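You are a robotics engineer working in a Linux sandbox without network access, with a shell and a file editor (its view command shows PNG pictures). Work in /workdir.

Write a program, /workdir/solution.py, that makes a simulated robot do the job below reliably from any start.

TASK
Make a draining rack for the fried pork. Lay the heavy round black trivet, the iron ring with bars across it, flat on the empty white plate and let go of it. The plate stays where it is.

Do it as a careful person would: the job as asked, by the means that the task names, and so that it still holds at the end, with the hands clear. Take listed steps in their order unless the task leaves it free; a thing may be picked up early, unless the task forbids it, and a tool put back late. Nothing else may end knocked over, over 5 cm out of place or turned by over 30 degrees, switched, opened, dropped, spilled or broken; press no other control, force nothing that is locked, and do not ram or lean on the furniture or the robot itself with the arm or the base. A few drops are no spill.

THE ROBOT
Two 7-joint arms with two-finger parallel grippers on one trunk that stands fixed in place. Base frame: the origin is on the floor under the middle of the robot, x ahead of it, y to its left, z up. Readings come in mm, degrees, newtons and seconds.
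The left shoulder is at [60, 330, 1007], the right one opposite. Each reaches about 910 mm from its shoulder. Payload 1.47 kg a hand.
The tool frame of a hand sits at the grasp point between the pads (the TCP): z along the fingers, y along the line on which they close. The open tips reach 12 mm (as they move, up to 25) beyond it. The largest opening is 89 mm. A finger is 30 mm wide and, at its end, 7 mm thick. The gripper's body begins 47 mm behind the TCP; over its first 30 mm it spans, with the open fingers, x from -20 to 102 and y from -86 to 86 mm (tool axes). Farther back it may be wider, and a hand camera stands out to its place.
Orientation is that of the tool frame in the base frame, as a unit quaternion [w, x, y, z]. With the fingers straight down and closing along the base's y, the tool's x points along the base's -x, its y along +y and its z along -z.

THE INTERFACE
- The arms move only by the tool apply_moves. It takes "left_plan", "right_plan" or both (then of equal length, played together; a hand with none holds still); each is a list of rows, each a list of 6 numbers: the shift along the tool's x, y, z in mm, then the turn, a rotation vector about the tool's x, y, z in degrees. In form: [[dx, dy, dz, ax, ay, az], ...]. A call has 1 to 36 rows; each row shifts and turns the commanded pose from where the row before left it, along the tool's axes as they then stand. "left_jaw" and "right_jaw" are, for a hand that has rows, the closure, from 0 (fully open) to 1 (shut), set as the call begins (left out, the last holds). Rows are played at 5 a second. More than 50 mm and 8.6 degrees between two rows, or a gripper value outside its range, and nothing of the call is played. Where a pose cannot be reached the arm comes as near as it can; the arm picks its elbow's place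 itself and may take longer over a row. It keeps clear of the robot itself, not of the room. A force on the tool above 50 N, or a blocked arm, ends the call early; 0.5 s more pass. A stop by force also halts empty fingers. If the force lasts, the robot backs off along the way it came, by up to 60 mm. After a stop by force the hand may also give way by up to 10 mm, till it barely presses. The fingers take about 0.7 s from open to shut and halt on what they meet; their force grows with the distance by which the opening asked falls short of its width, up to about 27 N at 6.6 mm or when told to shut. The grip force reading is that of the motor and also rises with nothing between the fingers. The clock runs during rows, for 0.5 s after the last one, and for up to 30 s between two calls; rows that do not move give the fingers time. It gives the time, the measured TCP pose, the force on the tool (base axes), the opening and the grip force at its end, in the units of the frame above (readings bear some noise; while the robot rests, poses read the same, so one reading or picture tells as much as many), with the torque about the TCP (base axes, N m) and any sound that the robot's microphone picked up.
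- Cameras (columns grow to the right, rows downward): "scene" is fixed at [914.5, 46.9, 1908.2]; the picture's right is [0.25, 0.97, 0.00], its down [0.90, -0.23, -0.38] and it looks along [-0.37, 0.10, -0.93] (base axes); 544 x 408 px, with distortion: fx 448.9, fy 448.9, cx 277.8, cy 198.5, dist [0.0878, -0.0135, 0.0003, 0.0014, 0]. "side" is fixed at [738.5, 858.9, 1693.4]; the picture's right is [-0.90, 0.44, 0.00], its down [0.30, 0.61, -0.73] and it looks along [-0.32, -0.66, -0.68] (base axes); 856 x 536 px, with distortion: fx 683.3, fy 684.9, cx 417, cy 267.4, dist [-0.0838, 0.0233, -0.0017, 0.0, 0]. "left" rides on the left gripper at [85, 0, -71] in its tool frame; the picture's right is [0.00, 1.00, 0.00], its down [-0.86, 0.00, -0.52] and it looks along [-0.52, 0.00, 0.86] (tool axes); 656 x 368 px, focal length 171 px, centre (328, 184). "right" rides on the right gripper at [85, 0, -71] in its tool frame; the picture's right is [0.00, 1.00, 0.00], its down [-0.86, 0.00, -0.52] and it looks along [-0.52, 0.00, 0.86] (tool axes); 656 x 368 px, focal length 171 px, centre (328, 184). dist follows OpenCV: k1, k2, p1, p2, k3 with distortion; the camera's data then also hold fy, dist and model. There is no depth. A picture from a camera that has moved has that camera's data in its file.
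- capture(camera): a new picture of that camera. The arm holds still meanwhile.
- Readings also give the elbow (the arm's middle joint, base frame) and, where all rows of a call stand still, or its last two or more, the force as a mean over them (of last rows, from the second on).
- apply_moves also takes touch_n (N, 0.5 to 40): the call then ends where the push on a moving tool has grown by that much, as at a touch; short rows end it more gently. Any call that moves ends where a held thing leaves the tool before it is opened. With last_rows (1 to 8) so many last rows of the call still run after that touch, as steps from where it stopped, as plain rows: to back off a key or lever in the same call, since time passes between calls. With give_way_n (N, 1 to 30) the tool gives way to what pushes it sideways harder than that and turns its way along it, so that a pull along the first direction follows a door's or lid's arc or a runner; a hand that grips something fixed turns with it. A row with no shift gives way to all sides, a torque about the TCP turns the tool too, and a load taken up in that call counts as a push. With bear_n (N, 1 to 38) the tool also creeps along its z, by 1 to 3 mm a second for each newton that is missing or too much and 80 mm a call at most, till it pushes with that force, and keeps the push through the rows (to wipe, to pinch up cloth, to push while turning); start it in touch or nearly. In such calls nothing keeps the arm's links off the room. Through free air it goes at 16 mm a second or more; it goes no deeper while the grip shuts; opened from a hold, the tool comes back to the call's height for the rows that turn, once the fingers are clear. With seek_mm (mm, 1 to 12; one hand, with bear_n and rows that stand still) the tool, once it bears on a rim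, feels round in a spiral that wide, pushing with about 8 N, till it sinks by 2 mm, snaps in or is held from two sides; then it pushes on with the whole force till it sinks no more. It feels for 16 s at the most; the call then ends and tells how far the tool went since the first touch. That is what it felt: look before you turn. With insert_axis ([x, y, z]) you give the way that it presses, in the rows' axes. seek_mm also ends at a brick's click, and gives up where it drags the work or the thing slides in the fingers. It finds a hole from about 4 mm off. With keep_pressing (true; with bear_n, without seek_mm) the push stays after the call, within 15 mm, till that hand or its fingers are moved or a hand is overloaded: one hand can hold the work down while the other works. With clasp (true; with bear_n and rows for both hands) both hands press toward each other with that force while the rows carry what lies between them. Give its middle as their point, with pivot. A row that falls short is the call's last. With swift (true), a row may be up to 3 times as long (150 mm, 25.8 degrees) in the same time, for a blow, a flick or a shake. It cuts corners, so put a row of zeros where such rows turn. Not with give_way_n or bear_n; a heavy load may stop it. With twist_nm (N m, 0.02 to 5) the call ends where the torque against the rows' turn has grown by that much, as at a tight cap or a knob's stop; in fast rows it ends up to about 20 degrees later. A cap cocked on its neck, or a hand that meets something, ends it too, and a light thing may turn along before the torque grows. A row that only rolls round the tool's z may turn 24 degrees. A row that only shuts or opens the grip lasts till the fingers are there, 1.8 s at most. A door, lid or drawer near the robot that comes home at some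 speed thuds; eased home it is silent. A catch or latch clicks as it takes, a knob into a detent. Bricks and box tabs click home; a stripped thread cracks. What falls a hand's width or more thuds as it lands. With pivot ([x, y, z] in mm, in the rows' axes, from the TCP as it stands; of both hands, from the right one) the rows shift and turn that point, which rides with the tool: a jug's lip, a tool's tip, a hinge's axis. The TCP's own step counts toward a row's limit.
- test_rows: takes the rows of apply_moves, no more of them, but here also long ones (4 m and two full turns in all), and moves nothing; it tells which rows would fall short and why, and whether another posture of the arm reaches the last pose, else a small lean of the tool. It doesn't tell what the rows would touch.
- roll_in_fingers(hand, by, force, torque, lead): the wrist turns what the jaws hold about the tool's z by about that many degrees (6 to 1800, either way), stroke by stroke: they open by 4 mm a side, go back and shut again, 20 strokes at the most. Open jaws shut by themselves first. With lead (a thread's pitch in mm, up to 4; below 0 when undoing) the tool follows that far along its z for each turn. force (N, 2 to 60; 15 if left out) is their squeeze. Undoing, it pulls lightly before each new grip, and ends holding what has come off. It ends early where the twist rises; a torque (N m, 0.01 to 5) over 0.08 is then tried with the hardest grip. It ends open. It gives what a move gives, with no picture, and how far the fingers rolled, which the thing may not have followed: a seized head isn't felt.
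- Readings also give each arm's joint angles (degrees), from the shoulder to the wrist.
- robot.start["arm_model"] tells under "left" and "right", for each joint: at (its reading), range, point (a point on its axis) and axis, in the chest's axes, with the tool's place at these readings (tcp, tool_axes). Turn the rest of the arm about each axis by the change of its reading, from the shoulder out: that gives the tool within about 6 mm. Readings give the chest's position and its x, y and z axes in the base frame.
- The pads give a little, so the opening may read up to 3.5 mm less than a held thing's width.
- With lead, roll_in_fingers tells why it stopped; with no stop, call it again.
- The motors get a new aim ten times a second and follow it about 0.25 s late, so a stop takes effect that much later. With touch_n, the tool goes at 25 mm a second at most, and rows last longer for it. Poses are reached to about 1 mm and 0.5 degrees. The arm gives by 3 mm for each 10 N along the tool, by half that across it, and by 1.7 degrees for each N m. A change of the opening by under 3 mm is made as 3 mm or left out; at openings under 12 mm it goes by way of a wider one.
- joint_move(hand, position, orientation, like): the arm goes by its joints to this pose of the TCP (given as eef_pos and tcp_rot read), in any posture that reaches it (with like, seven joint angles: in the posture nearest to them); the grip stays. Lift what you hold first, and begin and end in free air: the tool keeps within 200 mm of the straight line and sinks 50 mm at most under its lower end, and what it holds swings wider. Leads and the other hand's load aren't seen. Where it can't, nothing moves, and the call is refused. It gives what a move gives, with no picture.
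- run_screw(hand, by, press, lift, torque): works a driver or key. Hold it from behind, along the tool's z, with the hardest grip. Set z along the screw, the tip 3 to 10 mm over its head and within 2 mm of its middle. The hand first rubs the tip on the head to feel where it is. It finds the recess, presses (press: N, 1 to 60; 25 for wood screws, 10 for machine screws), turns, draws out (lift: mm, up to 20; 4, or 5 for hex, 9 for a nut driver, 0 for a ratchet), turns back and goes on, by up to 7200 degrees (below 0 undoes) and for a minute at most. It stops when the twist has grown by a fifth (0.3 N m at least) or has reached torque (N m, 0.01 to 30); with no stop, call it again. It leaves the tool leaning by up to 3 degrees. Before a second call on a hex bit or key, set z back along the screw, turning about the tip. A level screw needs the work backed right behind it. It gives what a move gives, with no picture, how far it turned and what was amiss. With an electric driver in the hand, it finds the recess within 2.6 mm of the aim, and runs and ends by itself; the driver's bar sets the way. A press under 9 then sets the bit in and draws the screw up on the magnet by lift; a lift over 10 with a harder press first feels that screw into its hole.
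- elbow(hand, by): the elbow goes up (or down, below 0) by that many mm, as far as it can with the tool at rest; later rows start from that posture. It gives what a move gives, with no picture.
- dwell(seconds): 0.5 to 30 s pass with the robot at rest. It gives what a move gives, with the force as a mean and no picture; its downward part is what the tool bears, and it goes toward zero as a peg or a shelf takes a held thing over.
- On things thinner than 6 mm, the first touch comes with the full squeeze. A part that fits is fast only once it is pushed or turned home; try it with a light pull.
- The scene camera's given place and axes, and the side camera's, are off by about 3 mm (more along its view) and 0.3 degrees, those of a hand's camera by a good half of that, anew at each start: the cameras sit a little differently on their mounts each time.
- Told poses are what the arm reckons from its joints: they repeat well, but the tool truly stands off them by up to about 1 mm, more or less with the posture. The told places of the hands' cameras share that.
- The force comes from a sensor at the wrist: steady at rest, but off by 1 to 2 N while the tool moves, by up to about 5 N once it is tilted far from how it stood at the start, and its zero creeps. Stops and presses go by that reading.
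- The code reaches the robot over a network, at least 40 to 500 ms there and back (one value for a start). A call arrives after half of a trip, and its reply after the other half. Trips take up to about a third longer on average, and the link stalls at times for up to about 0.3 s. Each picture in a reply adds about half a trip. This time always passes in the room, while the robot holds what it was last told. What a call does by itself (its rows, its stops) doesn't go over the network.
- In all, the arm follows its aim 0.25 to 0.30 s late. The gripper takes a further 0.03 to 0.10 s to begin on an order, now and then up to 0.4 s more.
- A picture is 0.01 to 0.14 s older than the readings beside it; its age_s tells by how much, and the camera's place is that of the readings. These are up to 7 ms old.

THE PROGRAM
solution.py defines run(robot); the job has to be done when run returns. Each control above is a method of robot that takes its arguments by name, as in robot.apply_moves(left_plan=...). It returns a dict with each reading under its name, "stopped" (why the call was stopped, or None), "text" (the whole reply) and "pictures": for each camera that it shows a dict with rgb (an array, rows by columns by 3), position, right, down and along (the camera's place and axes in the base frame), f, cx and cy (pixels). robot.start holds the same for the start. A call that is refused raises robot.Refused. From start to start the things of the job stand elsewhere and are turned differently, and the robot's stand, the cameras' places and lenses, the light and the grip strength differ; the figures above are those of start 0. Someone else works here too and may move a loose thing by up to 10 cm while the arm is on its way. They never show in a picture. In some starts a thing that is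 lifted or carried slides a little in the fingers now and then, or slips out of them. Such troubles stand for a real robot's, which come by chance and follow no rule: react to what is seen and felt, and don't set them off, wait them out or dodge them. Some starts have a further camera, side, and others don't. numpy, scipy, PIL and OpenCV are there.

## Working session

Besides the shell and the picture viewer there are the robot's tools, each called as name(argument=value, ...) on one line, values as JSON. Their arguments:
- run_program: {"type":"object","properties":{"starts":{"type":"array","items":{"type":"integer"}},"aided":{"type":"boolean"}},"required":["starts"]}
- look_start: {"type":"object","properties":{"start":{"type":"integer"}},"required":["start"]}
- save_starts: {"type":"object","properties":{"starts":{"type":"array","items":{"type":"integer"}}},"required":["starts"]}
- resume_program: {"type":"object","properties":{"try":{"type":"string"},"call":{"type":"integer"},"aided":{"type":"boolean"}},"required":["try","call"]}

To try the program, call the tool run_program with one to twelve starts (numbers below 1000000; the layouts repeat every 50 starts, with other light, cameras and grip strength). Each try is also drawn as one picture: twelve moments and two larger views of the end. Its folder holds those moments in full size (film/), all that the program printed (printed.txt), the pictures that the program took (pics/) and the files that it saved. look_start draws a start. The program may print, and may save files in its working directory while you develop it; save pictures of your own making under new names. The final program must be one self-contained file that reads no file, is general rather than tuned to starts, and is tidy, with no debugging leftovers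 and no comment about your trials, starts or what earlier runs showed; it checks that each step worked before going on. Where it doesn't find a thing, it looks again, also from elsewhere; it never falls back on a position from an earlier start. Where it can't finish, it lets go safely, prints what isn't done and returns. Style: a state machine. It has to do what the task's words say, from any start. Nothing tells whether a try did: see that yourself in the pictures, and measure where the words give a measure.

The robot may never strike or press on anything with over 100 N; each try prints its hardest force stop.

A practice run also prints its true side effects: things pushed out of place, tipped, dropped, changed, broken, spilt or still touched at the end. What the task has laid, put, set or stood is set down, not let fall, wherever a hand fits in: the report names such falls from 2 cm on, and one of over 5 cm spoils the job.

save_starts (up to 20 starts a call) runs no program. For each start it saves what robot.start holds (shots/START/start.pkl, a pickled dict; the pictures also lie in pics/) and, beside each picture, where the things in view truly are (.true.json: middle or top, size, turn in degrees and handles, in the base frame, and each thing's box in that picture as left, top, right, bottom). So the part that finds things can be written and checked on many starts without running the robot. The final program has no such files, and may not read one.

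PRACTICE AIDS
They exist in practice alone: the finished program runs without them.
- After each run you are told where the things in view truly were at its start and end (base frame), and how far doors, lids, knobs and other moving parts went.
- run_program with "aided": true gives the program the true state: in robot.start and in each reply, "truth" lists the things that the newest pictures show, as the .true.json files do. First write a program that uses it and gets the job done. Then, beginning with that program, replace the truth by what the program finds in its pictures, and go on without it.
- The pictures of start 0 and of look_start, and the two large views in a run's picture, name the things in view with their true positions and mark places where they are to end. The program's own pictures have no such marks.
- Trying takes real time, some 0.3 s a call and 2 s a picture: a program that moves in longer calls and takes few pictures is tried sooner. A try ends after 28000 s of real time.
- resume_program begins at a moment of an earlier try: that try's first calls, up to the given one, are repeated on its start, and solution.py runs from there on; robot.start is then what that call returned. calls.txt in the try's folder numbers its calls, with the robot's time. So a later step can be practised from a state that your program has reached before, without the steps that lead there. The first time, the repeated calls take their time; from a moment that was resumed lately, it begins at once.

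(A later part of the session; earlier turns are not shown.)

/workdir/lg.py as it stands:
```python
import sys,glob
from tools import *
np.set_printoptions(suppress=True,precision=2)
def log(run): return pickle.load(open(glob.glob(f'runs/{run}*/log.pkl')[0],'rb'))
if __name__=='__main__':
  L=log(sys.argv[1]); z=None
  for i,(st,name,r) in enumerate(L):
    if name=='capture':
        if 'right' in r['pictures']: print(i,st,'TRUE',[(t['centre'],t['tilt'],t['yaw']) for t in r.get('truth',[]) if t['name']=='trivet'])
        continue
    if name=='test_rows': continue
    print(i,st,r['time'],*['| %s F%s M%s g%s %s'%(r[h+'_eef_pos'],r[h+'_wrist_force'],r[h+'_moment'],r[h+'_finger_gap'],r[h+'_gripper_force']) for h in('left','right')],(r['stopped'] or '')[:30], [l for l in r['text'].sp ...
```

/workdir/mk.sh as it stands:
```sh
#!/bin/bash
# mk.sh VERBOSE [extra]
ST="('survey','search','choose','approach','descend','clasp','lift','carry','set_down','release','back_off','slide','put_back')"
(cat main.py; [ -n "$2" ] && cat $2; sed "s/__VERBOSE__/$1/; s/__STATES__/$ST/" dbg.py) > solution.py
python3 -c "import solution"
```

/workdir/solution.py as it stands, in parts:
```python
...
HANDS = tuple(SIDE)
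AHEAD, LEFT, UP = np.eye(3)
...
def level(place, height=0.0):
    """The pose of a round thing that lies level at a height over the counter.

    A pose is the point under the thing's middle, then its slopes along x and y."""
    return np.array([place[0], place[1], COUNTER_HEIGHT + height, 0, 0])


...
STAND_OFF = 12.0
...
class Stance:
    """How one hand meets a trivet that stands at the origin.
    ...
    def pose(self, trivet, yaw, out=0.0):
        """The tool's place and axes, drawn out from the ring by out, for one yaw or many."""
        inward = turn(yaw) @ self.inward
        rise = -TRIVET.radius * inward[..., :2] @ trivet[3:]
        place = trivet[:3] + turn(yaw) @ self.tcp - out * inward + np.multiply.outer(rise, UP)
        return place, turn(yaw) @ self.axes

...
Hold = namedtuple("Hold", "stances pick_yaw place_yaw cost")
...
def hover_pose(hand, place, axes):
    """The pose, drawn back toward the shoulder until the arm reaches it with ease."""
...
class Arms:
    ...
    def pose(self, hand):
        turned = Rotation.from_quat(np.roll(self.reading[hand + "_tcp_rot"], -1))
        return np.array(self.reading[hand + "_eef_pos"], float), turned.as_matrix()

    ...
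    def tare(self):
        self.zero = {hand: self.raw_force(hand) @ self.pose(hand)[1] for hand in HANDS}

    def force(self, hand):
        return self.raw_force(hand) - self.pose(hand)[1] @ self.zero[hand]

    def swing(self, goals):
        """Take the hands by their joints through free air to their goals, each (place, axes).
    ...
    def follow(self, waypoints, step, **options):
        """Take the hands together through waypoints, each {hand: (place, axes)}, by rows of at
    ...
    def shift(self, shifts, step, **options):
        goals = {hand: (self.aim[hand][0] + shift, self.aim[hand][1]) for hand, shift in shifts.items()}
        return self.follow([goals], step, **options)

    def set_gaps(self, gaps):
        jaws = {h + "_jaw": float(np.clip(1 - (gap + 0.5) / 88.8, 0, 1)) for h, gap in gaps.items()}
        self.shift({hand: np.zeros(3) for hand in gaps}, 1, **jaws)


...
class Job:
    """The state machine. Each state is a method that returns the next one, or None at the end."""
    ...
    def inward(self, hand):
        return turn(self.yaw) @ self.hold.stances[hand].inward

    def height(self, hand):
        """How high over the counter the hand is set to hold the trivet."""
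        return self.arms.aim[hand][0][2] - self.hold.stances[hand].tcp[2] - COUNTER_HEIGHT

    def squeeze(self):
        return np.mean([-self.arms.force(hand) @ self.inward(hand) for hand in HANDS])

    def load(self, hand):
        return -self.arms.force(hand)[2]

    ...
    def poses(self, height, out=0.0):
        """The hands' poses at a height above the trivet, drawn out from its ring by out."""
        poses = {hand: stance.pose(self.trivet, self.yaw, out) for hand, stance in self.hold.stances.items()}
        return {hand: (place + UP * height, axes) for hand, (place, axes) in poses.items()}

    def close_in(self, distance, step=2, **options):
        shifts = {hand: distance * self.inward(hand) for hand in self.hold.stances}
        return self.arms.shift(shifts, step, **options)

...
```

run_program(starts=[50,51,52,53,54,55,56,57,58,59,62,63], aided=true)

```text
start 50: the program ran to its end; ended at 71 s after 50 calls; force stops 0; side effects: none; picture: runs/015_start50/film.png
truly, at the start (base frame, mm): trivet middle [598.0, 281.0, 859.0], turned 101.0 degrees; side plate middle [638.0, -129.0, 860.0], turned -40.0 degrees
truly, at the end (base frame, mm): trivet middle [636.0, -130.0, 875.0], turned 101.0 degrees; side plate middle [638.0, -129.0, 860.0], turned -40.0 degrees; induction plate heat dial middle [854.0, -320.0, 887.0], turned to 210.0 degrees (shut 210.0, open 0.0); dial middle [750.0, 250.0, 898.0], turned to 0.0 degrees (shut 0.0, open 355.0); kitchen timer middle [750.0, 250.0, 867.0], turned -90.0 degrees; pork belly slice middle [862.0, -529.0, 854.0]; induction plate middle [1030.0, -240.0, 882.0], turned -90.0 degrees; butt end of the stout knotweed shoot middle [1019.0, 175.0, 878.0], turned 96.0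 degrees; frying pan middle [1050.0, -322.0, 954.0], turned -90.0 degrees; small steel tray middle [895.0, -535.0, 861.0], turned -90.0 degrees; pork belly slice middle [889.0, -543.0, 859.0]; pork belly slice middle [895.0, -542.0, 854.0]
truly, parts that move: dial turns from 0 (shut) to 355 (open) degrees: 0 at the start, 0 to 0 on the way, 0 at the end; induction plate heat dial turns from 210 (shut) to 0 (open) degrees: 210 at the start, 210 to 210 on the way, 210 at the end
survey (599 282 850 t0) (638 -128 850 t0) b100.0; choose [(35, 0), (35, 0)] -12>-12 c0 push0; ap; de; cl; li; carry sq7.0 L2.8/2.3 TRUEt[600, 283, 904] t1 y103.0; carry sq7.0 L2.9/2.3 TRUEt[638, -129, 904] t3 y101.0; se; re; ba; survey (637 -128 865 t2) (639 -127 850 t0) b101.0 t70

start 51: the program ran to its end; ended at 86 s after 51 calls; force stops 0; side effects: none; picture: runs/015_start51/film.png
truly, at the start (base frame, mm): trivet middle [650.0, 194.0, 859.0], turned -105.0 degrees; side plate middle [673.0, -116.0, 860.0], turned -73.0 degrees; dial middle [800.0, 250.0, 898.0], turned to 0.0 degrees (shut 0.0, open 355.0)
truly, at the end (base frame, mm): trivet middle [672.0, -115.0, 875.0], turned -105.0 degrees; side plate middle [672.0, -116.0, 860.0], turned -73.0 degrees; dial middle [800.0, 250.0, 898.0], turned to 0.0 degrees (shut 0.0, open 355.0); induction plate heat dial middle [904.0, -320.0, 887.0], turned to 210.0 degrees (shut 210.0, open 0.0); kitchen timer middle [800.0, 250.0, 867.0], turned -90.0 degrees; butt end of the stout knotweed shoot middle [1069.0, 175.0, 878.0], turned 96.0 degrees; knotweed stub middle [1010.0, 277.0, 872.0], turned 98.0 degrees
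truly, parts that move: dial turns from 0 (shut) to 355 (open) degrees: 0 at the start, 0 to 0 on the way, 0 at the end; induction plate heat dial turns from 210 (shut) to 0 (open) degrees: 210 at the start, 210 to 210 on the way, 210 at the end
survey (651 192 850 t0) (671 -117 850 t0) b75.0; choose [(40, 10), (35, 0)] -20>-20 c1 push0; ap; de; cl; li; carry sq7.5 L2.8/2.6 TRUEt[652, 195, 904] t0 y-104.0; carry sq7.8 L2.6/2.6 TRUEt[673, -115, 904] t0 y-104.0; se; re; ba; survey (672 -113 864 t2) (673 -115 850 t0) b75.0 t83

start 52: the program ran to its end; ended at 79 s after 53 calls; force stops 0; side effects: none; picture: runs/015_start52/film.png
truly, at the start (base frame, mm): trivet middle [721.0, 46.0, 859.0], turned 75.0 degrees; side plate middle [705.0, -292.0, 860.0], turned 176.0 degrees; dial middle [800.0, 200.0, 898.0], turned to 0.0 degrees (shut 0.0, open 355.0); kitchen timer middle [800.0, 200.0, 867.0], turned -90.0 degrees
truly, at the end (base frame, mm): trivet middle [705.0, -289.0, 875.0], turned 75.0 degrees; side plate middle [705.0, -292.0, 860.0], turned 177.0 degrees; induction plate heat dial middle [903.0, -370.0, 887.0], turned to 210.0 degrees (shut 210.0, open 0.0); pork belly slice middle [912.0, -579.0, 854.0]; small steel tray middle [945.0, -585.0, 861.0], turned -90.0 degrees; pork belly slice middle [939.0, -593.0, 859.0]; pork belly slice middle [945.0, -592.0, 854.0]; pork belly slice middle [978.0, -582.0, 854.0]; induction plate middle [1080.0, -290.0, 882.0], turned -90.0 degrees; frying pan middle [1100.0, -372.0, 954.0], turned -90.0 degrees; wooden spatula middle [1055.0, -575.0, 856.0], turned -88.0 degrees; dial middle [800.0, 200.0, 898.0], turned to 0.0 degrees (shut 0.0, open 355.0); kitchen timer middle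 [800.0, 200.0, 867.0], turned -90.0 degrees
truly, parts that move: dial turns from 0 (shut) to 355 (open) degrees: 0 at the start, 0 to 0 on the way, 0 at the end; induction plate heat dial turns from 210 (shut) to 0 (open) degrees: 210 at the start, 210 to 210 on the way, 210 at the end
survey (719 47 850 t0) (702 -289 850 t0) b74.0; choose [(35, 5), (30, 20)] 28>28 c6 push0; ap; de; cl; li; carry sq8.2 L2.9/2.3 TRUEt[723, 44, 904] t0 y74.0; carry sq8.1 L2.9/2.2 TRUEt[704, -292, 903] t1 y73.0; se; re; ba; survey (707 -292 865 t2) (706 -293 850 t0) b74.0 t77

start 53: the program ran to its end; ended at 69 s after 51 calls; force stops 0; side effects: none; picture: runs/015_start53/film.png
truly, at the start (base frame, mm): trivet middle [620.0, 42.0, 859.0], turned 120.0 degrees; side plate middle [718.0, -241.0, 860.0], turned 104.0 degrees
truly, at the end (base frame, mm): trivet middle [717.0, -238.0, 875.0], turned 121.0 degrees; side plate middle [717.0, -241.0, 860.0], turned 105.0 degrees; induction plate heat dial middle [854.0, -320.0, 887.0], turned to 210.0 degrees (shut 210.0, open 0.0); pork belly slice middle [862.0, -529.0, 854.0]; small steel tray middle [895.0, -535.0, 861.0], turned -90.0 degrees; pork belly slice middle [889.0, -543.0, 859.0]; pork belly slice middle [895.0, -542.0, 854.0]; pork belly slice middle [928.0, -532.0, 854.0]; frying pan middle [1050.0, -322.0, 954.0], turned -90.0 degrees; induction plate middle [1030.0, -240.0, 882.0], turned -90.0 degrees; wooden spatula middle [1005.0, -525.0, 856.0], turned -88.0 degrees; dial middle [750.0, 250.0, 898.0], turned to 0.0 degrees (shut 0.0, open 355.0); kitchen timer middle [750.0, 250.0, 867.0], turned -90.0 degrees
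truly, parts that move: dial turns from 0 (shut) to 355 (open) degrees: 0 at the start, 0 to 0 on the way, 0 at the end; induction plate heat dial turns from 210 (shut) to 0 (open) degrees: 210 at the start, 210 to 210 on the way, 210 at the end
survey (618 41 850 t0) (715 -242 850 t0) b120.0; choose [(40, 5), (35, 5)] 8>8 c1 push0; ap; de; cl; li; carry sq6.9 L2.7/2.3 TRUEt[620, 41, 904] t1 y120.0; carry sq7.1 L2.9/2.7 TRUEt[720, -242, 905] t0 y120.0; se; re; ba; survey (718 -237 864 t1) (719 -239 850 t0) b121.0 t68

start 54: the program ran to its end; ended at 82 s after 58 calls; force stops 0; side effects: none; picture: runs/015_start54/film.png
truly, at the start (base frame, mm): trivet middle [657.0, 368.0, 859.0], turned -124.0 degrees; side plate middle [684.0, -283.0, 860.0], turned 27.0 degrees
truly, at the end (base frame, mm): trivet middle [684.0, -287.0, 875.0], turned -88.0 degrees; side plate middle [683.0, -283.0, 860.0], turned 29.0 degrees; induction plate heat dial middle [904.0, -270.0, 887.0], turned to 210.0 degrees (shut 210.0, open 0.0); pork belly slice middle [912.0, -479.0, 854.0]; pork belly slice middle [939.0, -493.0, 859.0]; small steel tray middle [945.0, -485.0, 861.0], turned -90.0 degrees; pork belly slice middle [945.0, -492.0, 854.0]; pork belly slice middle [978.0, -481.0, 854.0]; wooden spatula middle [1055.0, -475.0, 856.0], turned -88.0 degrees; induction plate middle [1080.0, -190.0, 882.0], turned -90.0 degrees; frying pan middle [1100.0, -272.0, 954.0], turned -90.0 degrees
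truly, parts that move: dial turns from 0 (shut) to 355 (open) degrees: 0 at the start, 0 to 0 on the way, 0 at the end; induction plate heat dial turns from 210 (shut) to 0 (open) degrees: 210 at the start, 210 to 210 on the way, 210 at the end
survey (657 366 850 t0) (683 -283 850 t0) b56.0; choose [(30, 20), (40, 0)] -36>0 c6 push0; ap; de; cl; li; carry sq7.6 L2.9/2.1 TRUEt[656, 368, 904] t0 y-123.0; carry sq7.3 L2.8/2.3 TRUEt[686, -289, 905] t1 y-89.0; se; re; ba; survey (684 -288 862 t2) (684 -283 850 t0) b91.0 t82

start 55: the program ran to its end; ended at 78 s after 51 calls; force stops 0; side effects: none; picture: runs/015_start55/film.png
truly, at the start (base frame, mm): trivet middle [709.0, 8.0, 859.0], turned 164.0 degrees; side plate middle [688.0, -316.0, 860.0], turned -115.0 degrees
truly, at the end (base frame, mm): trivet middle [689.0, -313.0, 875.0], turned -164.0 degrees; side plate middle [687.0, -315.0, 860.0], turned -114.0 degrees; induction plate heat dial middle [904.0, -320.0, 887.0], turned to 210.0 degrees (shut 210.0, open 0.0); pork belly slice middle [912.0, -529.0, 854.0]; pork belly slice middle [939.0, -543.0, 859.0]; small steel tray middle [945.0, -535.0, 861.0], turned -90.0 degrees; pork belly slice middle [945.0, -542.0, 854.0]; pork belly slice middle [978.0, -532.0, 854.0]; wooden spatula middle [1055.0, -525.0, 856.0], turned -88.0 degrees; induction plate middle [1080.0, -240.0, 882.0], turned -90.0 degrees; frying pan middle [1100.0, -322.0, 954.0], turned -90.0 degrees
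truly, parts that move: dial turns from 0 (shut) to 355 (open) degrees: 0 at the start, 0 to 0 on the way, 0 at the end; induction plate heat dial turns from 210 (shut) to 0 (open) degrees: 210 at the start, 210 to 210 on the way, 210 at the end
survey (710 9 850 t0) (688 -314 850 t0) b163.0; choose [(40, 10), (35, 5)] -20>12 c3 push0; ap; de; cl; li; carry sq8.4 L2.7/2.9 TRUEt[710, 6, 905] t1 y164.0; carry sq8.7 L3.0/3.0 TRUEt[687, -316, 905] t1 y-165.0; se; re; ba; survey (687 -315 863 t2) (687 -317 850 t0) b16.0 t76

start 56: the program ran to its end; ended at 81 s after 60 calls; force stops 0; side effects: none; picture: runs/015_start56/film.png
truly, at the start (base frame, mm): trivet middle [712.0, 263.0, 859.0], turned -56.0 degrees; side plate middle [736.0, -11.0, 860.0], turned 150.0 degrees
truly, at the end (base frame, mm): trivet middle [733.0, -24.0, 875.0], turned -45.0 degrees; side plate middle [737.0, -9.0, 860.0], turned 152.0 degrees; dial middle [850.0, 200.0, 898.0], turned to 0.0 degrees (shut 0.0, open 355.0); kitchen timer middle [850.0, 200.0, 867.0], turned -90.0 degrees; induction plate heat dial middle [954.0, -370.0, 887.0], turned to 210.0 degrees (shut 210.0, open 0.0); knotweed stub middle [1060.0, 227.0, 872.0], turned 98.0 degrees; thin knotweed offcut middle [1043.0, 269.0, 873.0], turned 81.0 degrees; knotweed piece middle [1056.0, 265.0, 876.0], turned 74.0 degrees; knotweed piece middle [1083.0, 255.0, 876.0], turned 62.0 degrees; butt end of the stout knotweed shoot middle [1119.0, 126.0, 878.0], turned 96.0 degrees; second length of the stout knotweed shoot middle [1119.0, 200.0, 878.0], turned 82.0 degrees; knotweed piece middle [1074.0, 301.0, 875.0], turned 139.0 degrees; butt end of the slender knotweed shoot middle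 [1139.0, 127.0, 878.0], turned 95.0 degrees; knotweed piece middle [1105.0, 283.0, 874.0], turned 98.0 degrees; second length of the slender knotweed shoot middle [1140.0, 204.0, 877.0], turned 86.0 degrees; third length of the stout knotweed shoot middle [1126.0, 253.0, 878.0], turned 85.0 degrees
truly, parts that move: dial turns from 0 (shut) to 355 (open) degrees: 0 at the start, 0 to 0 on the way, 0 at the end; induction plate heat dial turns from 210 (shut) to 0 (open) degrees: 210 at the start, 210 to 210 on the way, 210 at the end
   #44 apply  | z903.4 d[ 0.   2.7 -7.2] F[-0.2  0.7 -2.4] g42.3/1 | z908.9 d[ 0.9 -2.9 -1.9] F[-0.3 -1.  -2.7] g43.2/2 stopped in row 2 (right hand): the held thing left the tool; 
   #53 apply  | z902.2 d[0.5 1.  3.3] F[0.1 1.2 0.5] g42.3/1 | z897.5 d[ 0.7 -5.3 -1.3] F[-0.1 -2.4  0.6] g35.6/6 stopped in row 3 (right hand): the held thing left the tool; 
   #54 apply  | z902.3 d[0.4 0.7 3.4] F[-1.1  0.   0.8] g42.1/0 | z899.1 d[-0.1  1.6  1.6] F[0.1 0.5 0.3] g43.2/0 stopped in row 3 (right hand): the held thing left the tool; 
survey (712 265 850 t0) (735 -8 850 t0) b124.0; choose [(35, 5), (45, 5)] -8>-4 c1 push0; ap; de; cl; li; carry sq4.8 L3.4/2.1 TRUEt[713, 259, 906] t2 y-55.0; carry sq5.8 L3.6/1.9 TRUEt[739, -22, 912] t6 y-49.0; se; re; ba; survey (736 -23 864 t4) (737 -9 850 t0) b136.0 t81

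start 57: the program ran to its end; ended at 70 s after 52 calls; force stops 0; side effects: none; picture: runs/015_start57/film.png
truly, at the start (base frame, mm): trivet middle [668.0, 48.0, 859.0], turned 87.0 degrees; side plate middle [717.0, -277.0, 860.0], turned -10.0 degrees
truly, at the end (base frame, mm): trivet middle [716.0, -274.0, 875.0], turned 109.0 degrees; side plate middle [717.0, -277.0, 860.0], turned -9.0 degrees; induction plate heat dial middle [904.0, -320.0, 887.0], turned to 210.0 degrees (shut 210.0, open 0.0); pork belly slice middle [912.0, -529.0, 854.0]; small steel tray middle [945.0, -535.0, 861.0], turned -90.0 degrees; pork belly slice middle [939.0, -543.0, 859.0]; pork belly slice middle [945.0, -542.0, 854.0]; pork belly slice middle [978.0, -532.0, 854.0]; induction plate middle [1080.0, -240.0, 882.0], turned -90.0 degrees; frying pan middle [1100.0, -322.0, 954.0], turned -90.0 degrees; wooden spatula middle [1055.0, -525.0, 856.0], turned -88.0 degrees; dial middle [800.0, 250.0, 898.0], turned to 0.0 degrees (shut 0.0, open 355.0)
truly, parts that move: dial turns from 0 (shut) to 355 (open) degrees: 0 at the start, 0 to 0 on the way, 0 at the end; induction plate heat dial turns from 210 (shut) to 0 (open) degrees: 210 at the start, 210 to 210 on the way, 210 at the end
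survey (669 48 850 t0) (717 -277 850 t0) b87.0; choose [(45, 5), (30, 5)] -8>12 c2 push0; ap; de; cl; li; carry sq5.4 L2.8/2.6 TRUEt[669, 48, 904] t0 y88.0; carry sq5.5 L2.8/2.7 TRUEt[715, -278, 905] t1 y109.0; se; re; ba; survey (716 -275 864 t2) (717 -277 850 t0) b109.0 t70

start 58: the program ran to its end; ended at 64 s after 52 calls; force stops 0; side effects: none; picture: runs/015_start58/film.png
truly, at the start (base frame, mm): trivet middle [649.0, 188.0, 859.0], turned -90.0 degrees; side plate middle [750.0, -181.0, 860.0], turned -76.0 degrees
truly, at the end (base frame, mm): trivet middle [750.0, -172.0, 875.0], turned -82.0 degrees; side plate middle [750.0, -181.0, 860.0], turned -76.0 degrees; induction plate heat dial middle [904.0, -320.0, 887.0], turned to 210.0 degrees (shut 210.0, open 0.0); dial middle [800.0, 250.0, 898.0], turned to 0.0 degrees (shut 0.0, open 355.0); pork belly slice middle [912.0, -529.0, 854.0]; kitchen timer middle [800.0, 250.0, 867.0], turned -90.0 degrees; small steel tray middle [945.0, -535.0, 861.0], turned -90.0 degrees; pork belly slice middle [939.0, -543.0, 859.0]; pork belly slice middle [945.0, -542.0, 854.0]; induction plate middle [1080.0, -240.0, 882.0], turned -90.0 degrees; frying pan middle [1100.0, -322.0, 954.0], turned -90.0 degrees; pork belly slice middle [978.0, -532.0, 854.0]; butt end of the stout knotweed shoot middle [1069.0, 175.0, 878.0], turned 96.0 degrees; wooden spatula middle [1055.0, -525.0, 856.0], turned -88.0 degrees
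truly, parts that move: dial turns from 0 (shut) to 355 (open) degrees: 0 at the start, 0 to 0 on the way, 0 at the end; induction plate heat dial turns from 210 (shut) to 0 (open) degrees: 210 at the start, 210 to 210 on the way, 210 at the end
survey (648 189 850 t0) (748 -179 850 t0) b90.0; choose [(45, 5), (35, 5)] -4>4 c1 push0; ap; de; cl; li; carry sq5.8 L2.5/2.8 TRUEt[650, 188, 904] t4 y-89.0; carry sq5.9 L2.6/2.8 TRUEt[749, -180, 905] t5 y-83.0; se; re; ba; survey (750 -171 864 t2) (750 -179 850 t0) b99.0 t64

start 59: the program ran to its end; ended at 215 s after 160 calls; force stops 0; side effects: none; picture: runs/015_start59/film.png
truly, at the start (base frame, mm): trivet middle [657.0, -40.0, 859.0], turned 130.0 degrees; side plate middle [726.0, -285.0, 860.0], turned -84.0 degrees
truly, at the end (base frame, mm): trivet middle [726.0, -282.0, 875.0], turned 141.0 degrees; side plate middle [726.0, -286.0, 860.0], turned -84.0 degrees; induction plate heat dial middle [903.0, -370.0, 887.0], turned to 210.0 degrees (shut 210.0, open 0.0); pork belly slice middle [912.0, -579.0, 854.0]; small steel tray middle [945.0, -585.0, 861.0], turned -90.0 degrees; pork belly slice middle [939.0, -593.0, 859.0]; pork belly slice middle [945.0, -592.0, 854.0]; pork belly slice middle [978.0, -582.0, 854.0]; dial middle [800.0, 200.0, 898.0], turned to 0.0 degrees (shut 0.0, open 355.0); induction plate middle [1080.0, -290.0, 882.0], turned -90.0 degrees; kitchen timer middle [800.0, 200.0, 867.0], turned -90.0 degrees; frying pan middle [1100.0, -372.0, 954.0], turned -90.0 degrees; wooden spatula middle [1055.0, -575.0, 856.0], turned -88.0 degrees
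truly, parts that move: dial turns from 0 (shut) to 355 (open) degrees: 0 at the start, 0 to 0 on the way, 0 at the end; induction plate heat dial turns from 210 (shut) to 0 (open) degrees: 210 at the start, 210 to 210 on the way, 210 at the end
survey (659 -39 850 t0) (727 -285 850 t0) b131.0; choose [(45, 5), (30, 10)] 16>16 c2 push0; ap; de; cl; li; se; re; ba; survey (656 -51 850 t0) (724 -286 850 t0) b130.0; choose [(45, 5), (30, 10)] 36>16 c3 push0; ap; de; cl; li; se; re; ba; survey (659 -62 850 t0) (725 -285 850 t0) b128.0; choose [(45, 5), (30, 10)] 12>16 c2 push0; ap; de; cl; li; se; re; ba; survey (659 -70 850 t0) (724 -286 850 t0) b128.0; choose [(45, 10), (30, 5)] -4>8 c3 push0; ap; de; cl; li; carry sq5.6 L2.8/2.7 TRUEt[661, -68, 904] t0 y128.0; carry sq5.8 L2.6/2.5 TRUEt[723, -285, 904] t0 y140.0; se; re; ba; survey (725 -280 865 t3) (725 -287 850 t0) b142.0 t214

start 62: the program ran to its end; ended at 164 s after 103 calls; force stops 0; side effects: none; picture: runs/015_start62/film.png
truly, at the start (base frame, mm): trivet middle [652.0, 359.0, 859.0], turned 106.0 degrees; side plate middle [753.0, -94.0, 860.0], turned -150.0 degrees
truly, at the end (base frame, mm): trivet middle [749.0, -85.0, 875.0], turned 121.0 degrees; side plate middle [749.0, -80.0, 860.0], turned -152.0 degrees; induction plate heat dial middle [904.0, -270.0, 887.0], turned to 210.0 degrees (shut 210.0, open 0.0); dial middle [800.0, 300.0, 898.0], turned to 0.0 degrees (shut 0.0, open 355.0); kitchen timer middle [800.0, 300.0, 867.0], turned -90.0 degrees; induction plate middle [1080.0, -190.0, 882.0], turned -90.0 degrees; frying pan middle [1100.0, -272.0, 954.0], turned -90.0 degrees; pork belly slice middle [912.0, -479.0, 854.0]; small steel tray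 middle [945.0, -485.0, 861.0], turned -90.0 degrees; pork belly slice middle [939.0, -493.0, 859.0]; pork belly slice middle [945.0, -492.0, 854.0]; butt end of the stout knotweed shoot middle [1069.0, 225.0, 878.0], turned 96.0 degrees; pork belly slice middle [978.0, -482.0, 854.0]; butt end of the slender knotweed shoot middle [1089.0, 227.0, 878.0], turned 95.0 degrees; thin knotweed offcut middle [993.0, 369.0, 873.0], turned 81.0 degrees; second length of the stout knotweed shoot middle [1069.0, 300.0, 878.0], turned 82.0 degrees
truly, parts that move: dial turns from 0 (shut) to 355 (open) degrees: 0 at the start, 0 to 0 on the way, 0 at the end; induction plate heat dial turns from 210 (shut) to 0 (open) degrees: 210 at the start, 210 to 210 on the way, 210 at the end
survey (656 357 850 t0) (753 -96 850 t0) b105.0; choose [(35, 5), (45, 5)] -12>4 c1 push0; ap; de; cl; li; carry sq5.6 L2.7/2.4 TRUEt[652, 360, 904] t0 y106.0; carry sq5.4 L2.9/2.6 TRUEt[754, -101, 905] t2 y121.0; se; re; ba; survey (752 -116 866 t4) (754 -94 850 t0) b119.0; choose [(45, 10), (35, 0)] -4>-4 c7 push0; ap; de; cl; li; carry sq1.4 L0.0/1.7 TRUEt[751, -119, 899] t9 y119.0; se; re; ba; survey (750 -85 866 t3) (750 -80 850 t0) b121.0 t162

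start 63: the program ran to its end; ended at 98 s after 71 calls; force stops 0; side effects: none; picture: runs/015_start63/film.png
truly, at the start (base frame, mm): trivet middle [653.0, 233.0, 859.0], turned 155.0 degrees; side plate middle [684.0, -125.0, 860.0], turned 45.0 degrees
truly, at the end (base frame, mm): trivet middle [683.0, -126.0, 875.0], turned 171.0 degrees; side plate middle [684.0, -125.0, 860.0], turned 44.0 degrees; induction plate heat dial middle [904.0, -270.0, 887.0], turned to 210.0 degrees (shut 210.0, open 0.0); dial middle [800.0, 300.0, 898.0], turned to 0.0 degrees (shut 0.0, open 355.0); kitchen timer middle [800.0, 300.0, 867.0], turned -90.0 degrees; pork belly slice middle [912.0, -479.0, 854.0]; small steel tray middle [945.0, -485.0, 861.0], turned -90.0 degrees; pork belly slice middle [939.0, -493.0, 859.0]; pork belly slice middle [945.0, -492.0, 854.0]; induction plate middle [1080.0, -190.0, 882.0], turned -90.0 degrees; pork belly slice middle [978.0, -482.0, 854.0]
truly, parts that move: dial turns from 0 (shut) to 355 (open) degrees: 0 at the start, 0 to 0 on the way, 0 at the end; induction plate heat dial turns from 210 (shut) to 0 (open) degrees: 210 at the start, 210 to 210 on the way, 210 at the end
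survey (654 234 850 t0) (683 -123 850 t0) b154.0; choose [(25, 10), (35, 0)] -32>-16 c2 push0; ap; de; ba; survey (683 226 850 t0) (682 -126 850 t0) b154.0; choose [(25, 10), (35, 0)] -32>-16 c2 push0; ap; de; cl; li; carry sq7.2 L2.8/2.4 TRUEt[684, 227, 904] t1 y156.0; carry sq6.8 L2.8/2.3 TRUEt[683, -129, 905] t2 y171.0; se; re; ba; survey (683 -125 866 t1) (684 -125 850 t0) b171.0 t96
```

```bash
cd /workdir && cat > lf.py <<'E'
from lg import *
from scipy.spatial.transform import Rotation as R
L=log(sys.argv[1]); a,b=int(sys.argv[2]),int(sys.argv[3])
def ax(r,h): return R.from_quat(np.roll(r[h+'_tcp_rot'],-1)).as_matrix()
prev=None;last=None
for i,(st,name,r) in enumerate(L):
    if name=='capture':
        if 'right' in r['pictures'] and a<=i<=b: print(i,st,'TRUE',[(t['centre'],t['tilt'],t['yaw']) for t in r.get('truth',[]) if t['name']=='trivet'])
        continue
    if st=='clasp' and prev!='clasp': Z={h:np.array(last.get(h+'_mean force',last[h+'_wrist_force']))@ax(last,h) for h in('left','right')}; P={h:np.array(last[h+'_eef_pos']) for h in('left','right')}; W=np.linalg.norm((P['left']-P['right'])[:2]); print('zero',[ax(last,h)@Z[h] for h in Z])
    prev=st; last=r
    if a<=i<=b and st in('clasp','lift','carry','set_down','release','put_back'):
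        o='w%.1f'%(np.linalg.norm((np.array(r['left_eef_pos'])-r['right_eef_pos'])[:2])-W)
        for h in('left','right'):
            F=np.array(r.get(h+'_mean force',r[h+'_wrist_force']))-ax(r,h)@Z[h]
            o+=' | dz%.1f F%s g%.1f/%.0f'%(r[h+'_eef_pos'][2]-P[h][2],F.round(1),r[h+'_finger_gap'],r[h+'_gripper_force'])
        print(i,st[:5],'%.0f'%r['time'],o,(r['stopped'] or '')[:30])
E
python3 lf.py 015_start59 0 75; echo; python3 lf.py 015_start62 15 52; echo;  python3 lf.py 015_start56 15 60
```

```text
2 survey TRUE [([657.0, -40.0, 859.0], 0, 130.0)]
9 approach TRUE [([657.0, -40.0, 859.0], 0, 130.0)]
18 descend TRUE [([657.0, -40.0, 859.0], 0, 130.0)]
zero [array([ 0.01,  0.24, -0.89]), array([-0.45,  1.57,  0.93])]
20 clasp 28 w-23.1 | dz-1.0 F[-0.7  2.8 -1.6] g33.6/2 | dz-0.4 F[ 1.  -2.4  0.1] g50.4/2 
21 clasp 30 w-24.8 | dz-1.6 F[-1.7  4.7 -1.9] g33.9/3 | dz-0.3 F[ 1.2 -5.   0.1] g51.3/2 
22 lift 31 w-24.7 | dz11.5 F[-0.5  5.2 -2.3] g33.9/2 | dz11.5 F[ 0.7 -5.5 -2.7] g51.3/3 
23 lift 34 w-32.3 | dz45.3 F[-0.1  0.2 -0.1] g32.7/0 | dz46.6 F[ 0.  -0.1  0. ] g50.1/0 
24 relea 36 w-32.3 | dz45.5 F[-0.   0.1  0.1] g32.7/0 | dz46.4 F[ 0.1 -0.1 -0. ] g50.1/0 
25 relea 39 w3.4 | dz55.4 F[-0.  -0.   0.1] g32.7/0 | dz56.9 F[ 0.1 -0.2 -0. ] g50.1/0 
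28 survey TRUE [([657.0, -49.0, 859.0], 0, 129.0)]
35 approach TRUE [([657.0, -49.0, 859.0], 0, 129.0)]
44 descend TRUE [([657.0, -49.0, 859.0], 0, 129.0)]
zero [array([ 0.12,  0.34, -0.74]), array([-0.58,  1.42,  0.9 ])]
46 clasp 65 w-23.0 | dz-0.8 F[-1.5  2.1 -1. ] g33.3/2 | dz0.2 F[ 1.  -2.1  0. ] g50.4/1 
47 clasp 66 w-25.4 | dz-2.3 F[-3.3  3.6 -1.9] g33.9/3 | dz0.1 F[ 3.5 -3.7 -0.6] g51.3/2 
48 clasp 68 w-26.4 | dz-2.3 F[-3.9  4.8 -2.4] g33.9/3 | dz0.1 F[ 4.2 -4.7 -0.5] g51.3/3 
49 lift 70 w-26.9 | dz10.5 F[-4.1  4.9 -2.5] g33.9/3 | dz11.8 F[ 3.9 -4.8 -2.8] g51.6/4 
50 lift 72 w-34.6 | dz45.2 F[-0.6  0.6 -1.9] g33.3/1 | dz44.8 F[-0.1 -0.1  0.1] g50.1/0 
51 set_d 74 w-34.5 | dz43.7 F[-0.8  0.9 -1.9] g33.3/1 | dz44.8 F[-0.1  0.   0. ] g50.1/0 
52 set_d 75 w-34.0 | dz42.1 F[-1.   0.8 -1.8] g33.3/0 | dz44.8 F[-0.1 -0.   0. ] g50.1/0 
53 set_d 76 w-34.0 | dz40.7 F[-0.8  0.9 -1.7] g33.3/1 | dz44.8 F[-0.1 -0.   0.1] g50.1/0 
54 set_d 78 w-34.5 | dz39.2 F[-0.9  0.6 -1.9] g33.3/1 | dz44.8 F[-0.1  0.   0.1] g50.1/0 
55 set_d 79 w-34.2 | dz37.8 F[-0.8  1.  -1.8] g33.3/1 | dz44.8 F[-0.1 -0.   0.1] g50.1/0 
56 set_d 80 w-34.6 | dz35.5 F[-0.6  0.8 -1.7] g33.3/1 | dz44.8 F[-0.1  0.   0.1] g50.1/0 
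57 set_d 81 w-34.5 | dz34.3 F[-0.7  0.9 -1.7] g33.3/1 | dz44.8 F[-0.1  0.   0.1] g50.1/0 
58 set_d 83 w-34.6 | dz32.8 F[-0.8  0.7 -1.7] g33.3/1 | dz44.8 F[-0.1  0.   0.1] g50.1/0 
59 set_d 84 w-34.2 | dz31.3 F[-0.7  0.9 -1.8] g33.3/1 | dz44.8 F[-0.1  0.   0.1] g50.1/0 
60 set_d 85 w-34.1 | dz29.7 F[-0.8  0.9 -1.8] g33.3/1 | dz44.8 F[-0.1  0.   0.1] g50.1/0 
61 set_d 86 w-34.0 | dz28.1 F[-0.9  1.  -1.9] g33.3/1 | dz44.8 F[-0.1  0.   0.1] g50.1/0 
62 set_d 88 w-34.2 | dz26.7 F[-0.7  0.9 -1.9] g33.3/1 | dz44.8 F[-0.1  0.   0.1] g50.1/0 
63 set_d 89 w-34.9 | dz25.2 F[-0.8  0.6 -1.9] g33.3/1 | dz44.8 F[-0.1  0.   0.1] g50.1/0 
64 set_d 90 w-34.5 | dz23.8 F[-0.7  0.8 -1.8] g33.3/2 | dz44.8 F[-0.1 -0.   0.1] g50.1/0 
65 set_d 92 w-35.2 | dz22.2 F[-0.7  0.7 -1.8] g33.3/1 | dz44.8 F[-0.1 -0.   0.1] g50.1/0 
66 set_d 93 w-34.8 | dz20.0 F[-0.8  0.8 -1.9] g33.3/1 | dz44.8 F[-0.1  0.   0.1] g50.1/0 
67 set_d 94 w-34.8 | dz18.3 F[-0.8  0.9 -1.9] g33.3/1 | dz44.8 F[-0.1  0.   0.1] g50.1/0 
68 set_d 95 w-34.6 | dz17.0 F[-0.8  0.8 -1.9] g33.3/2 | dz44.8 F[-0.1  0.   0.1] g50.1/0 
69 set_d 97 w-34.5 | dz15.2 F[-0.8  0.8 -2.1] g33.3/1 | dz44.8 F[-0.1  0.   0.1] g50.1/0 
70 set_d 98 w-34.4 | dz14.0 F[-0.5  0.5 -2. ] g33.3/0 | dz44.8 F[-0.1  0.   0.1] g50.1/0 
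71 set_d 99 w-34.2 | dz12.3 F[-0.5  0.5 -2. ] g33.3/1 | dz44.8 F[-0.1  0.   0.1] g50.1/0 
72 set_d 100 w-34.9 | dz11.0 F[-0.6  0.2 -2.2] g33.3/0 | dz44.8 F[-0.1  0.1  0.1] g50.1/0 
73 set_d 102 w-35.0 | dz9.6 F[-0.7  0.5 -2.1] g33.3/0 | dz44.8 F[-0.1  0.1  0.1] g50.1/0 
74 set_d 103 w-34.8 | dz8.0 F[-0.6  0.6 -2. ] g33.3/1 | dz44.8 F[-0.1  0.1  0.1] g50.1/0 
75 set_d 104 w-34.5 | dz6.5 F[-0.6  0.7 -1.9] g33.3/1 | dz44.8 F[-0.1  0.1  0.1] g50.1/0 
zero [array([ 0.02,  0.3 , -0.83]), array([-0.2 ,  1.37,  0.76])]
zero [array([-0.09,  0.32, -0.76]), array([-0.06,  1.2 ,  0.83])]

18 descend TRUE [([652.0, 359.0, 859.0], 0, 106.0)]
zero [array([-0.75, -0.77,  0.17]), array([ 0.97, -0.32,  0.19])]
20 clasp 35 w-22.8 | dz-0.6 F[ 0.9  2.4 -1.4] g42.8/1 | dz-1.6 F[-1.3 -2.9 -1.2] g33.2/2 
21 clasp 37 w-24.9 | dz-0.9 F[ 2.   5.2 -1.8] g43.3/3 | dz-2.5 F[-2.  -5.4 -1.7] g33.6/3 
22 lift 39 w-25.0 | dz11.8 F[ 1.9  5.4 -2.7] g43.3/3 | dz9.0 F[-1.9 -5.5 -2.6] g34.0/3 
23 lift 42 w-25.4 | dz44.0 F[ 1.7  5.6 -2.8] g43.3/3 | dz41.7 F[-1.9 -5.7 -2.8] g34.0/3 
25 carry TRUE [([652.0, 360.0, 904.0], 0, 106.0)]
28 carry 48 w-25.2 | dz43.4 F[ 1.2  4.5 -2.8] g43.3/3 | dz42.9 F[-1.5 -4.8 -2.7] g33.6/2 
29 carry 49 w-25.6 | dz43.7 F[ 1.5  5.9 -2.8] g43.3/4 | dz42.8 F[-1.7 -5.9 -2.4] g34.0/3 
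30 carry 52 w-25.5 | dz43.5 F[ 1.1  5.  -2.8] g43.3/3 | dz42.4 F[-1.2 -5.5 -2.7] g33.6/3 
31 carry 56 w-25.5 | dz43.1 F[ 0.6  4.7 -2.9] g43.3/3 | dz43.5 F[-1.  -5.  -2.6] g33.6/3 
32 carry 57 w-26.1 | dz43.6 F[ 0.8  6.2 -2.9] g43.3/3 | dz43.5 F[-1.2 -6.3 -2.6] g34.0/4 
33 carry 60 w-27.4 | dz42.4 F[ 0.2  5.4 -2.9] g43.3/3 | dz43.6 F[-0.3 -5.8 -2.5] g33.6/2 
34 carry 62 w-27.8 | dz41.6 F[-0.5  5.2 -2.7] g43.3/4 | dz43.6 F[ 0.1 -6.  -2.4] g33.6/3 
36 carry TRUE [([754.0, -101.0, 905.0], 2, 121.0)]
39 carry 66 w-27.9 | dz41.9 F[-0.8  5.2 -2.9] g43.3/4 | dz43.2 F[ 0.3 -5.4 -2.6] g33.6/3 
40 set_d 69 w-28.0 | dz19.6 F[-0.4  5.4 -2.9] g43.3/4 | dz21.7 F[ 0.  -5.8 -2.5] g33.6/3 
41 set_d 71 w-27.7 | dz18.3 F[-0.7  5.2 -2.8] g43.3/3 | dz19.9 F[ 0.5 -5.5 -2.6] g33.6/3 
42 set_d 72 w-28.1 | dz16.4 F[-0.4  5.2 -2.8] g43.3/3 | dz18.5 F[ 0.3 -5.7 -2.6] g33.6/3 
43 set_d 74 w-28.1 | dz14.8 F[-0.5  5.3 -2.8] g43.3/3 | dz17.2 F[ 0.2 -5.7 -2.5] g33.6/3 
44 set_d 75 w-27.9 | dz14.5 F[-1.   5.1 -1.9] g43.3/3 | dz16.1 F[ 0.3 -5.7 -1.7] g33.6/2 
45 set_d 77 w-27.7 | dz14.3 F[-0.4  4.2 -1. ] g42.8/2 | dz16.0 F[-0.4 -5.8 -0.6] g33.6/2 
46 set_d 78 w-27.8 | dz14.1 F[-1.6  5.2  0.2] g43.3/3 | dz15.8 F[-1.1 -6.   1.6] g33.2/2 
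47 relea 80 w-27.0 | dz14.0 F[ 1.4  1.9 -0.3] g42.4/1 | dz15.7 F[ 0.3 -2.9  1.8] g32.8/0 
48 relea 84 w6.7 | dz24.0 F[ 0.1 -0.1  0. ] g42.0/0 | dz23.3 F[-0.3 -0.6 -2.4] g32.8/0 
51 survey TRUE [([751.0, -116.0, 875.0], 3, 119.0)]
zero [array([-0.65, -0.96,  0.23]), array([ 0.34, -0.33,  0.01])]

18 descend TRUE [([712.0, 263.0, 859.0], 0, -56.0)]
zero [array([ 0.27,  0.14, -0.17]), array([0.54, 0.11, 0.04])]
20 clasp 28 w-22.4 | dz-0.8 F[-0.2  2.2 -1.2] g42.8/1 | dz-0.9 F[ 0.1 -2.4 -1.3] g33.1/2 
21 clasp 30 w-24.9 | dz-1.0 F[-0.1  4.5 -1.9] g43.2/4 | dz-2.2 F[-0.1 -4.9 -2.4] g33.6/2 
22 clasp 31 w-26.5 | dz-1.4 F[ 0.1  5.7 -1.8] g43.2/3 | dz-2.7 F[-0.1 -5.5 -2.5] g33.6/3 
23 lift 33 w-27.6 | dz11.2 F[-0.   5.  -2.7] g43.2/3 | dz10.2 F[-0.1 -5.6 -2.7] g33.6/3 
24 lift 36 w-27.7 | dz43.4 F[-0.2  4.6 -2.6] g43.2/3 | dz42.3 F[-0.  -5.1 -2.7] g33.6/3 
25 lift 37 w-30.2 | dz43.5 F[-0.2  5.7 -2.9] g43.2/3 | dz43.3 F[ 0.1 -5.7 -2.6] g33.6/3 
27 carry TRUE [([713.0, 259.0, 906.0], 2, -55.0)]
30 carry 41 w-30.3 | dz42.8 F[-0.1  4.3 -2.7] g43.2/2 | dz44.0 F[ 0.2 -4.4 -2.6] g33.6/3 
31 carry 42 w-32.4 | dz43.3 F[-0.3  5.3 -3. ] g43.2/3 | dz43.4 F[ 0.2 -5.3 -2.5] g33.6/3 
32 carry 45 w-33.5 | dz42.6 F[-0.5  4.2 -2.9] g43.2/2 | dz43.7 F[ 0.4 -4.7 -2.5] g33.6/2 
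33 carry 46 w-36.0 | dz43.1 F[-0.3  5.1 -3.2] g43.2/3 | dz43.9 F[ 0.2 -5.2 -2.4] g33.6/3 
34 carry 48 w-38.3 | dz42.0 F[-0.5  3.9 -3. ] g43.2/2 | dz44.4 F[ 0.5 -4.3 -2.4] g33.6/2 
35 carry 50 w-41.1 | dz42.5 F[-0.5  4.4 -3.3] g43.2/3 | dz44.0 F[ 0.2 -5.  -2.3] g33.6/2 
36 carry 51 w-42.8 | dz42.3 F[-0.2  4.6 -3.4] g43.2/3 | dz43.8 F[ 0.  -5.  -2.1] g33.6/3 
38 carry TRUE [([739.0, -22.0, 912.0], 6, -49.0)]
41 carry 54 w-43.6 | dz41.6 F[-0.4  4.5 -3.5] g43.2/3 | dz44.6 F[ 0.3 -4.7 -2.2] g33.6/3 
42 carry 55 w-44.6 | dz41.7 F[-0.1  5.6 -3.6] g43.7/3 | dz44.6 F[ 0.2 -6.1 -1.9] g34.0/3 
43 set_d 58 w-47.0 | dz17.2 F[-0.   4.9 -4.8] g43.7/4 | dz24.1 F[-0.1 -5.2 -0. ] g33.1/12 
44 set_d 59 w-48.1 | dz14.9 F[-0.2  0.7 -2.4] g42.3/1 | dz21.9 F[-0.3 -1.  -2.7] g43.2/2 stopped in row 2 (right hand):
45 set_d 61 w-43.8 | dz13.7 F[-0.2  2.5 -1.7] g42.8/2 | dz21.9 F[-0.  -2.9 -2.2] g34.0/2 
46 set_d 62 w-43.9 | dz13.6 F[-0.9  3.  -0.2] g42.8/2 | dz20.1 F[-0.3 -3.6 -2.2] g34.0/2 
47 set_d 63 w-43.6 | dz13.7 F[-0.9  3.  -0.1] g42.8/2 | dz18.4 F[-0.5 -3.8 -2. ] g34.0/2 
48 set_d 64 w-43.3 | dz13.7 F[-0.7  2.9 -0.2] g42.8/2 | dz17.2 F[-0.6 -4.  -1.9] g34.0/2 
49 set_d 66 w-43.5 | dz13.7 F[-0.6  2.9 -0.2] g42.8/2 | dz15.6 F[-0.5 -4.4 -1.9] g34.0/2 
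50 set_d 67 w-43.2 | dz13.8 F[-0.6  2.8 -0.2] g42.8/1 | dz14.1 F[-0.8 -3.9 -1.8] g34.0/3 
51 set_d 69 w-43.1 | dz10.7 F[-0.   3.  -1.3] g42.8/2 | dz17.3 F[-0.6 -4.   0.1] g30.8/19 
52 set_d 71 w-44.4 | dz13.3 F[0.3 2.8 0. ] g42.8/2 | dz12.4 F[-0.4 -3.3 -0.5] g34.7/6 
53 set_d 73 w-44.7 | dz13.7 F[0.3 2.4 1.1] g42.3/1 | dz10.5 F[-0.6 -3.2  1.7] g35.6/6 stopped in row 3 (right hand):
54 relea 75 w-44.9 | dz13.8 F[-0.   0.7 -1.6] g42.1/0 | dz12.1 F[-0.3 -2.1  2.4] g43.2/0 stopped in row 3 (right hand):
55 relea 79 w-7.9 | dz23.4 F[-0.1 -0.1 -0.1] g42.1/0 | dz22.4 F[-0.2 -1.  -2.2] g33.1/1 
58 survey TRUE [([733.0, -24.0, 875.0], 4, -45.0)]
```

```bash
cd /workdir && cat > x3.py <<'E'

def _exp(self):
    A=self.arms
    def tr():
        r=self.robot.r.capture(camera='right'); return [t for t in r['truth'] if t['name']=='trivet'][0]
    T=tr(); y=(T['yaw']+72+45)%90-45
    for lean in (25,35,48):
        st={h:Stance(h,lean,0) for h in HANDS}; self.hold=Hold(st,0,0,0); self.yaw=y
        self.trivet=level(tr()['centre'])
        A.swing({h:hover_pose(h,*p) for h,p in self.poses(70,STAND_OFF).items()})
        A.set_gaps({h:s.gap for h,s in st.items()})
        A.follow([self.poses(6,STAND_OFF)],10); A.tare()
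        z={}
        for h in HANDS:
            o=[]
            for k in range(12):
                A.shift({h:-UP*1},1); o.append((A.pose(h)[0][2]-st[h].tcp[2]-850,self.height(h),A.force(h)[2]))
                if o[-1][2]>3.5: break
            print(lean,h,' '.join('%.1f/%.1f:%.1f'%x for x in o[-4:]))
            z[h]=o[-1][1]+o[-1][2]*(o[-2][1]-o[-1][1])/(o[-1][2]-o[-2][2])
            A.shift({h:UP*5},5)
        for up in (0,2,4,5.5,7,8.5,10):
            self.trivet=level(tr()['centre'])
            A.follow([{h:self.poses(z[h]+up,STAND_OFF)[h] for h in HANDS}],5)
            self.close_in(STAND_OFF+2,4)
            for _ in range(8):
                if abs(self.squeeze()-4)<.5: break
                self.close_in(np.clip(4-self.squeeze(),-3,3))
            w=(A.pose('right')[0]-A.pose('left')[0])@self.inward('left')-2*abs(st['left'].tcp[1]); s=self.squeeze()
            A.shift({h:UP*10 for h in HANDS},3); T1=tr()
            print('lean',lean,'up',up,'w %.1f sq %.1f'%(w,s),'-> sq %.1f L %.1f %.1f'%(self.squeeze(),self.load('left'),self.load('right')),T1['centre'][2],T1['tilt'])
            A.shift({h:-UP*10 for h in HANDS},3); self.close_in(-18,4)
        A.shift({h:UP*60 for h in HANDS},20)
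Job.survey=_exp
E
./mk.sh 0 x3.py; sed -i "s/if name == 'survey': o = .*/pass/" solution.py
```

```text
(no output)
```

run_program(starts=[18], aided=true)

```text
start 18: the program ran to its end; ended at 424 s after 276 calls; force stops 0; side effects: none; picture: runs/016_start18/film.png
truly, at the start (base frame, mm): trivet middle [646.0, 145.0, 859.0], turned 11.0 degrees; side plate middle [695.0, -172.0, 860.0], turned 144.0 degrees
truly, at the end (base frame, mm): trivet middle [644.0, 157.0, 859.0], turned 9.0 degrees; side plate middle [695.0, -172.0, 860.0], turned 144.0 degrees; dial middle [800.0, 250.0, 898.0], turned to 0.0 degrees (shut 0.0, open 355.0); kitchen timer middle [800.0, 250.0, 867.0], turned -90.0 degrees; thin knotweed offcut middle [993.0, 319.0, 873.0], turned 81.0 degrees; knotweed piece middle [1007.0, 314.0, 876.0], turned 74.0 degrees; knotweed stub middle [1010.0, 277.0, 872.0], turned 98.0 degrees; knotweed piece middle [1024.0, 351.0, 875.0], turned 139.0 degrees; knotweed piece middle [1033.0, 305.0, 876.0], turned 62.0 degrees; knotweed piece middle [1055.0, 332.0, 874.0], turned 98.0 degrees; cutting board middle [1055.0, 344.0, 859.0], turned -96.0 degrees; second length of the stout knotweed shoot middle [1069.0, 250.0, 878.0], turned 82.0 degrees; third length of the stout knotweed shoot middle [1076.0, 303.0, 878.0], turned 85.0 degrees; butt end of the stout knotweed shoot middle [1069.0, 175.0, 878.0], turned 96.0 degrees; fourth length of the stout knotweed shoot middle [1079.0, 353.0, 878.0], turned 88.0 degrees; second length of the slender knotweed shoot middle [1090.0, 254.0, 877.0], turned 86.0 degrees
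truly, parts that move: dial turns from 0 (shut) to 355 (open) degrees: 0 at the start, 0 to 0 on the way, 0 at the end; right pan cupboard door turns from 0 (shut) to 108 (open) degrees: 0 at the start, 0 to 0 on the way, 0 at the end
25 left -0.2/0.0:0.3 -1.0/-1.0:0.5 -0.9/-2.0:3.1 -1.9/-3.0:3.6
25 right -0.7/0.0:0.5 -0.8/-1.0:1.9 -1.5/-2.0:3.1 -1.6/-3.0:3.7
lean 25 up 0 w 1.2 sq 4.3 -> sq 4.6 L 2.7 2.8 867.0 0
lean 25 up 2 w 3.0 sq 3.8 -> sq 3.9 L 2.7 2.7 867.0 0
lean 25 up 4 w 4.3 sq 3.7 -> sq 3.6 L 2.6 2.8 868.0 0
lean 25 up 5.5 w 5.6 sq 3.9 -> sq -0.1 L -0.2 0.1 859.0 0
lean 25 up 7 w 5.4 sq 4.0 -> sq 0.0 L -0.1 0.1 859.0 0
lean 25 up 8.5 w 5.6 sq 4.3 -> sq -0.0 L -0.2 0.2 859.0 0
lean 25 up 10 w 5.9 sq 3.6 -> sq 0.1 L -0.1 0.2 859.0 0
35 left -2.0/-3.0:2.4 -2.8/-4.0:2.9 -3.8/-5.0:3.3 -4.3/-6.0:3.6
35 right -1.4/-2.0:0.6 -1.6/-3.0:2.2 -2.9/-4.0:3.1 -3.5/-5.0:3.6
lean 35 up 0 w 3.2 sq 3.7 -> sq 3.2 L 2.8 2.4 868.0 1
lean 35 up 2 w 5.7 sq 3.9 -> sq -0.0 L -0.0 2.0 863.0 3
lean 35 up 4 w 7.7 sq 4.2 -> sq 0.2 L 0.2 -0.2 859.0 0
lean 35 up 5.5 w 7.7 sq 4.2 -> sq 0.1 L 0.1 -0.2 859.0 0
lean 35 up 7 w 8.0 sq 3.9 -> sq -0.1 L 0.2 -0.2 859.0 0
lean 35 up 8.5 w -30.0 sq 2.4 -> sq 0.1 L 0.4 -0.1 859.0 0
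lean 35 up 10 w -52.1 sq 1.2 -> sq 0.1 L 0.1 0.1 859.0 0
48 left -1.0/-2.0:1.2 -1.8/-3.0:3.3 -1.8/-4.0:3.3 -3.3/-5.0:4.5
48 right 0.4/0.0:0.0 -0.4/-1.0:0.0 -1.0/-2.0:2.1 -1.5/-3.0:3.7
lean 48 up 0 w -1.8 sq 4.4 -> sq 3.5 L 3.0 2.7 867.0 1
lean 48 up 2 w -0.1 sq 3.7 -> sq 4.0 L 3.1 2.5 868.0 0
lean 48 up 4 w 2.9 sq 3.7 -> sq 3.8 L 3.2 2.5 869.0 1
lean 48 up 5.5 w 6.5 sq 4.2 -> sq 4.1 L 3.1 2.4 869.0 0
lean 48 up 7 w 9.5 sq 4.2 -> sq -0.2 L 0.3 -0.4 859.0 0
lean 48 up 8.5 w 9.7 sq 4.2 -> sq -0.0 L 0.5 -0.5 859.0 0
lean 48 up 10 w 9.4 sq 4.4 -> sq -0.0 L 0.5 -0.2 859.0 0
survey  t424
```

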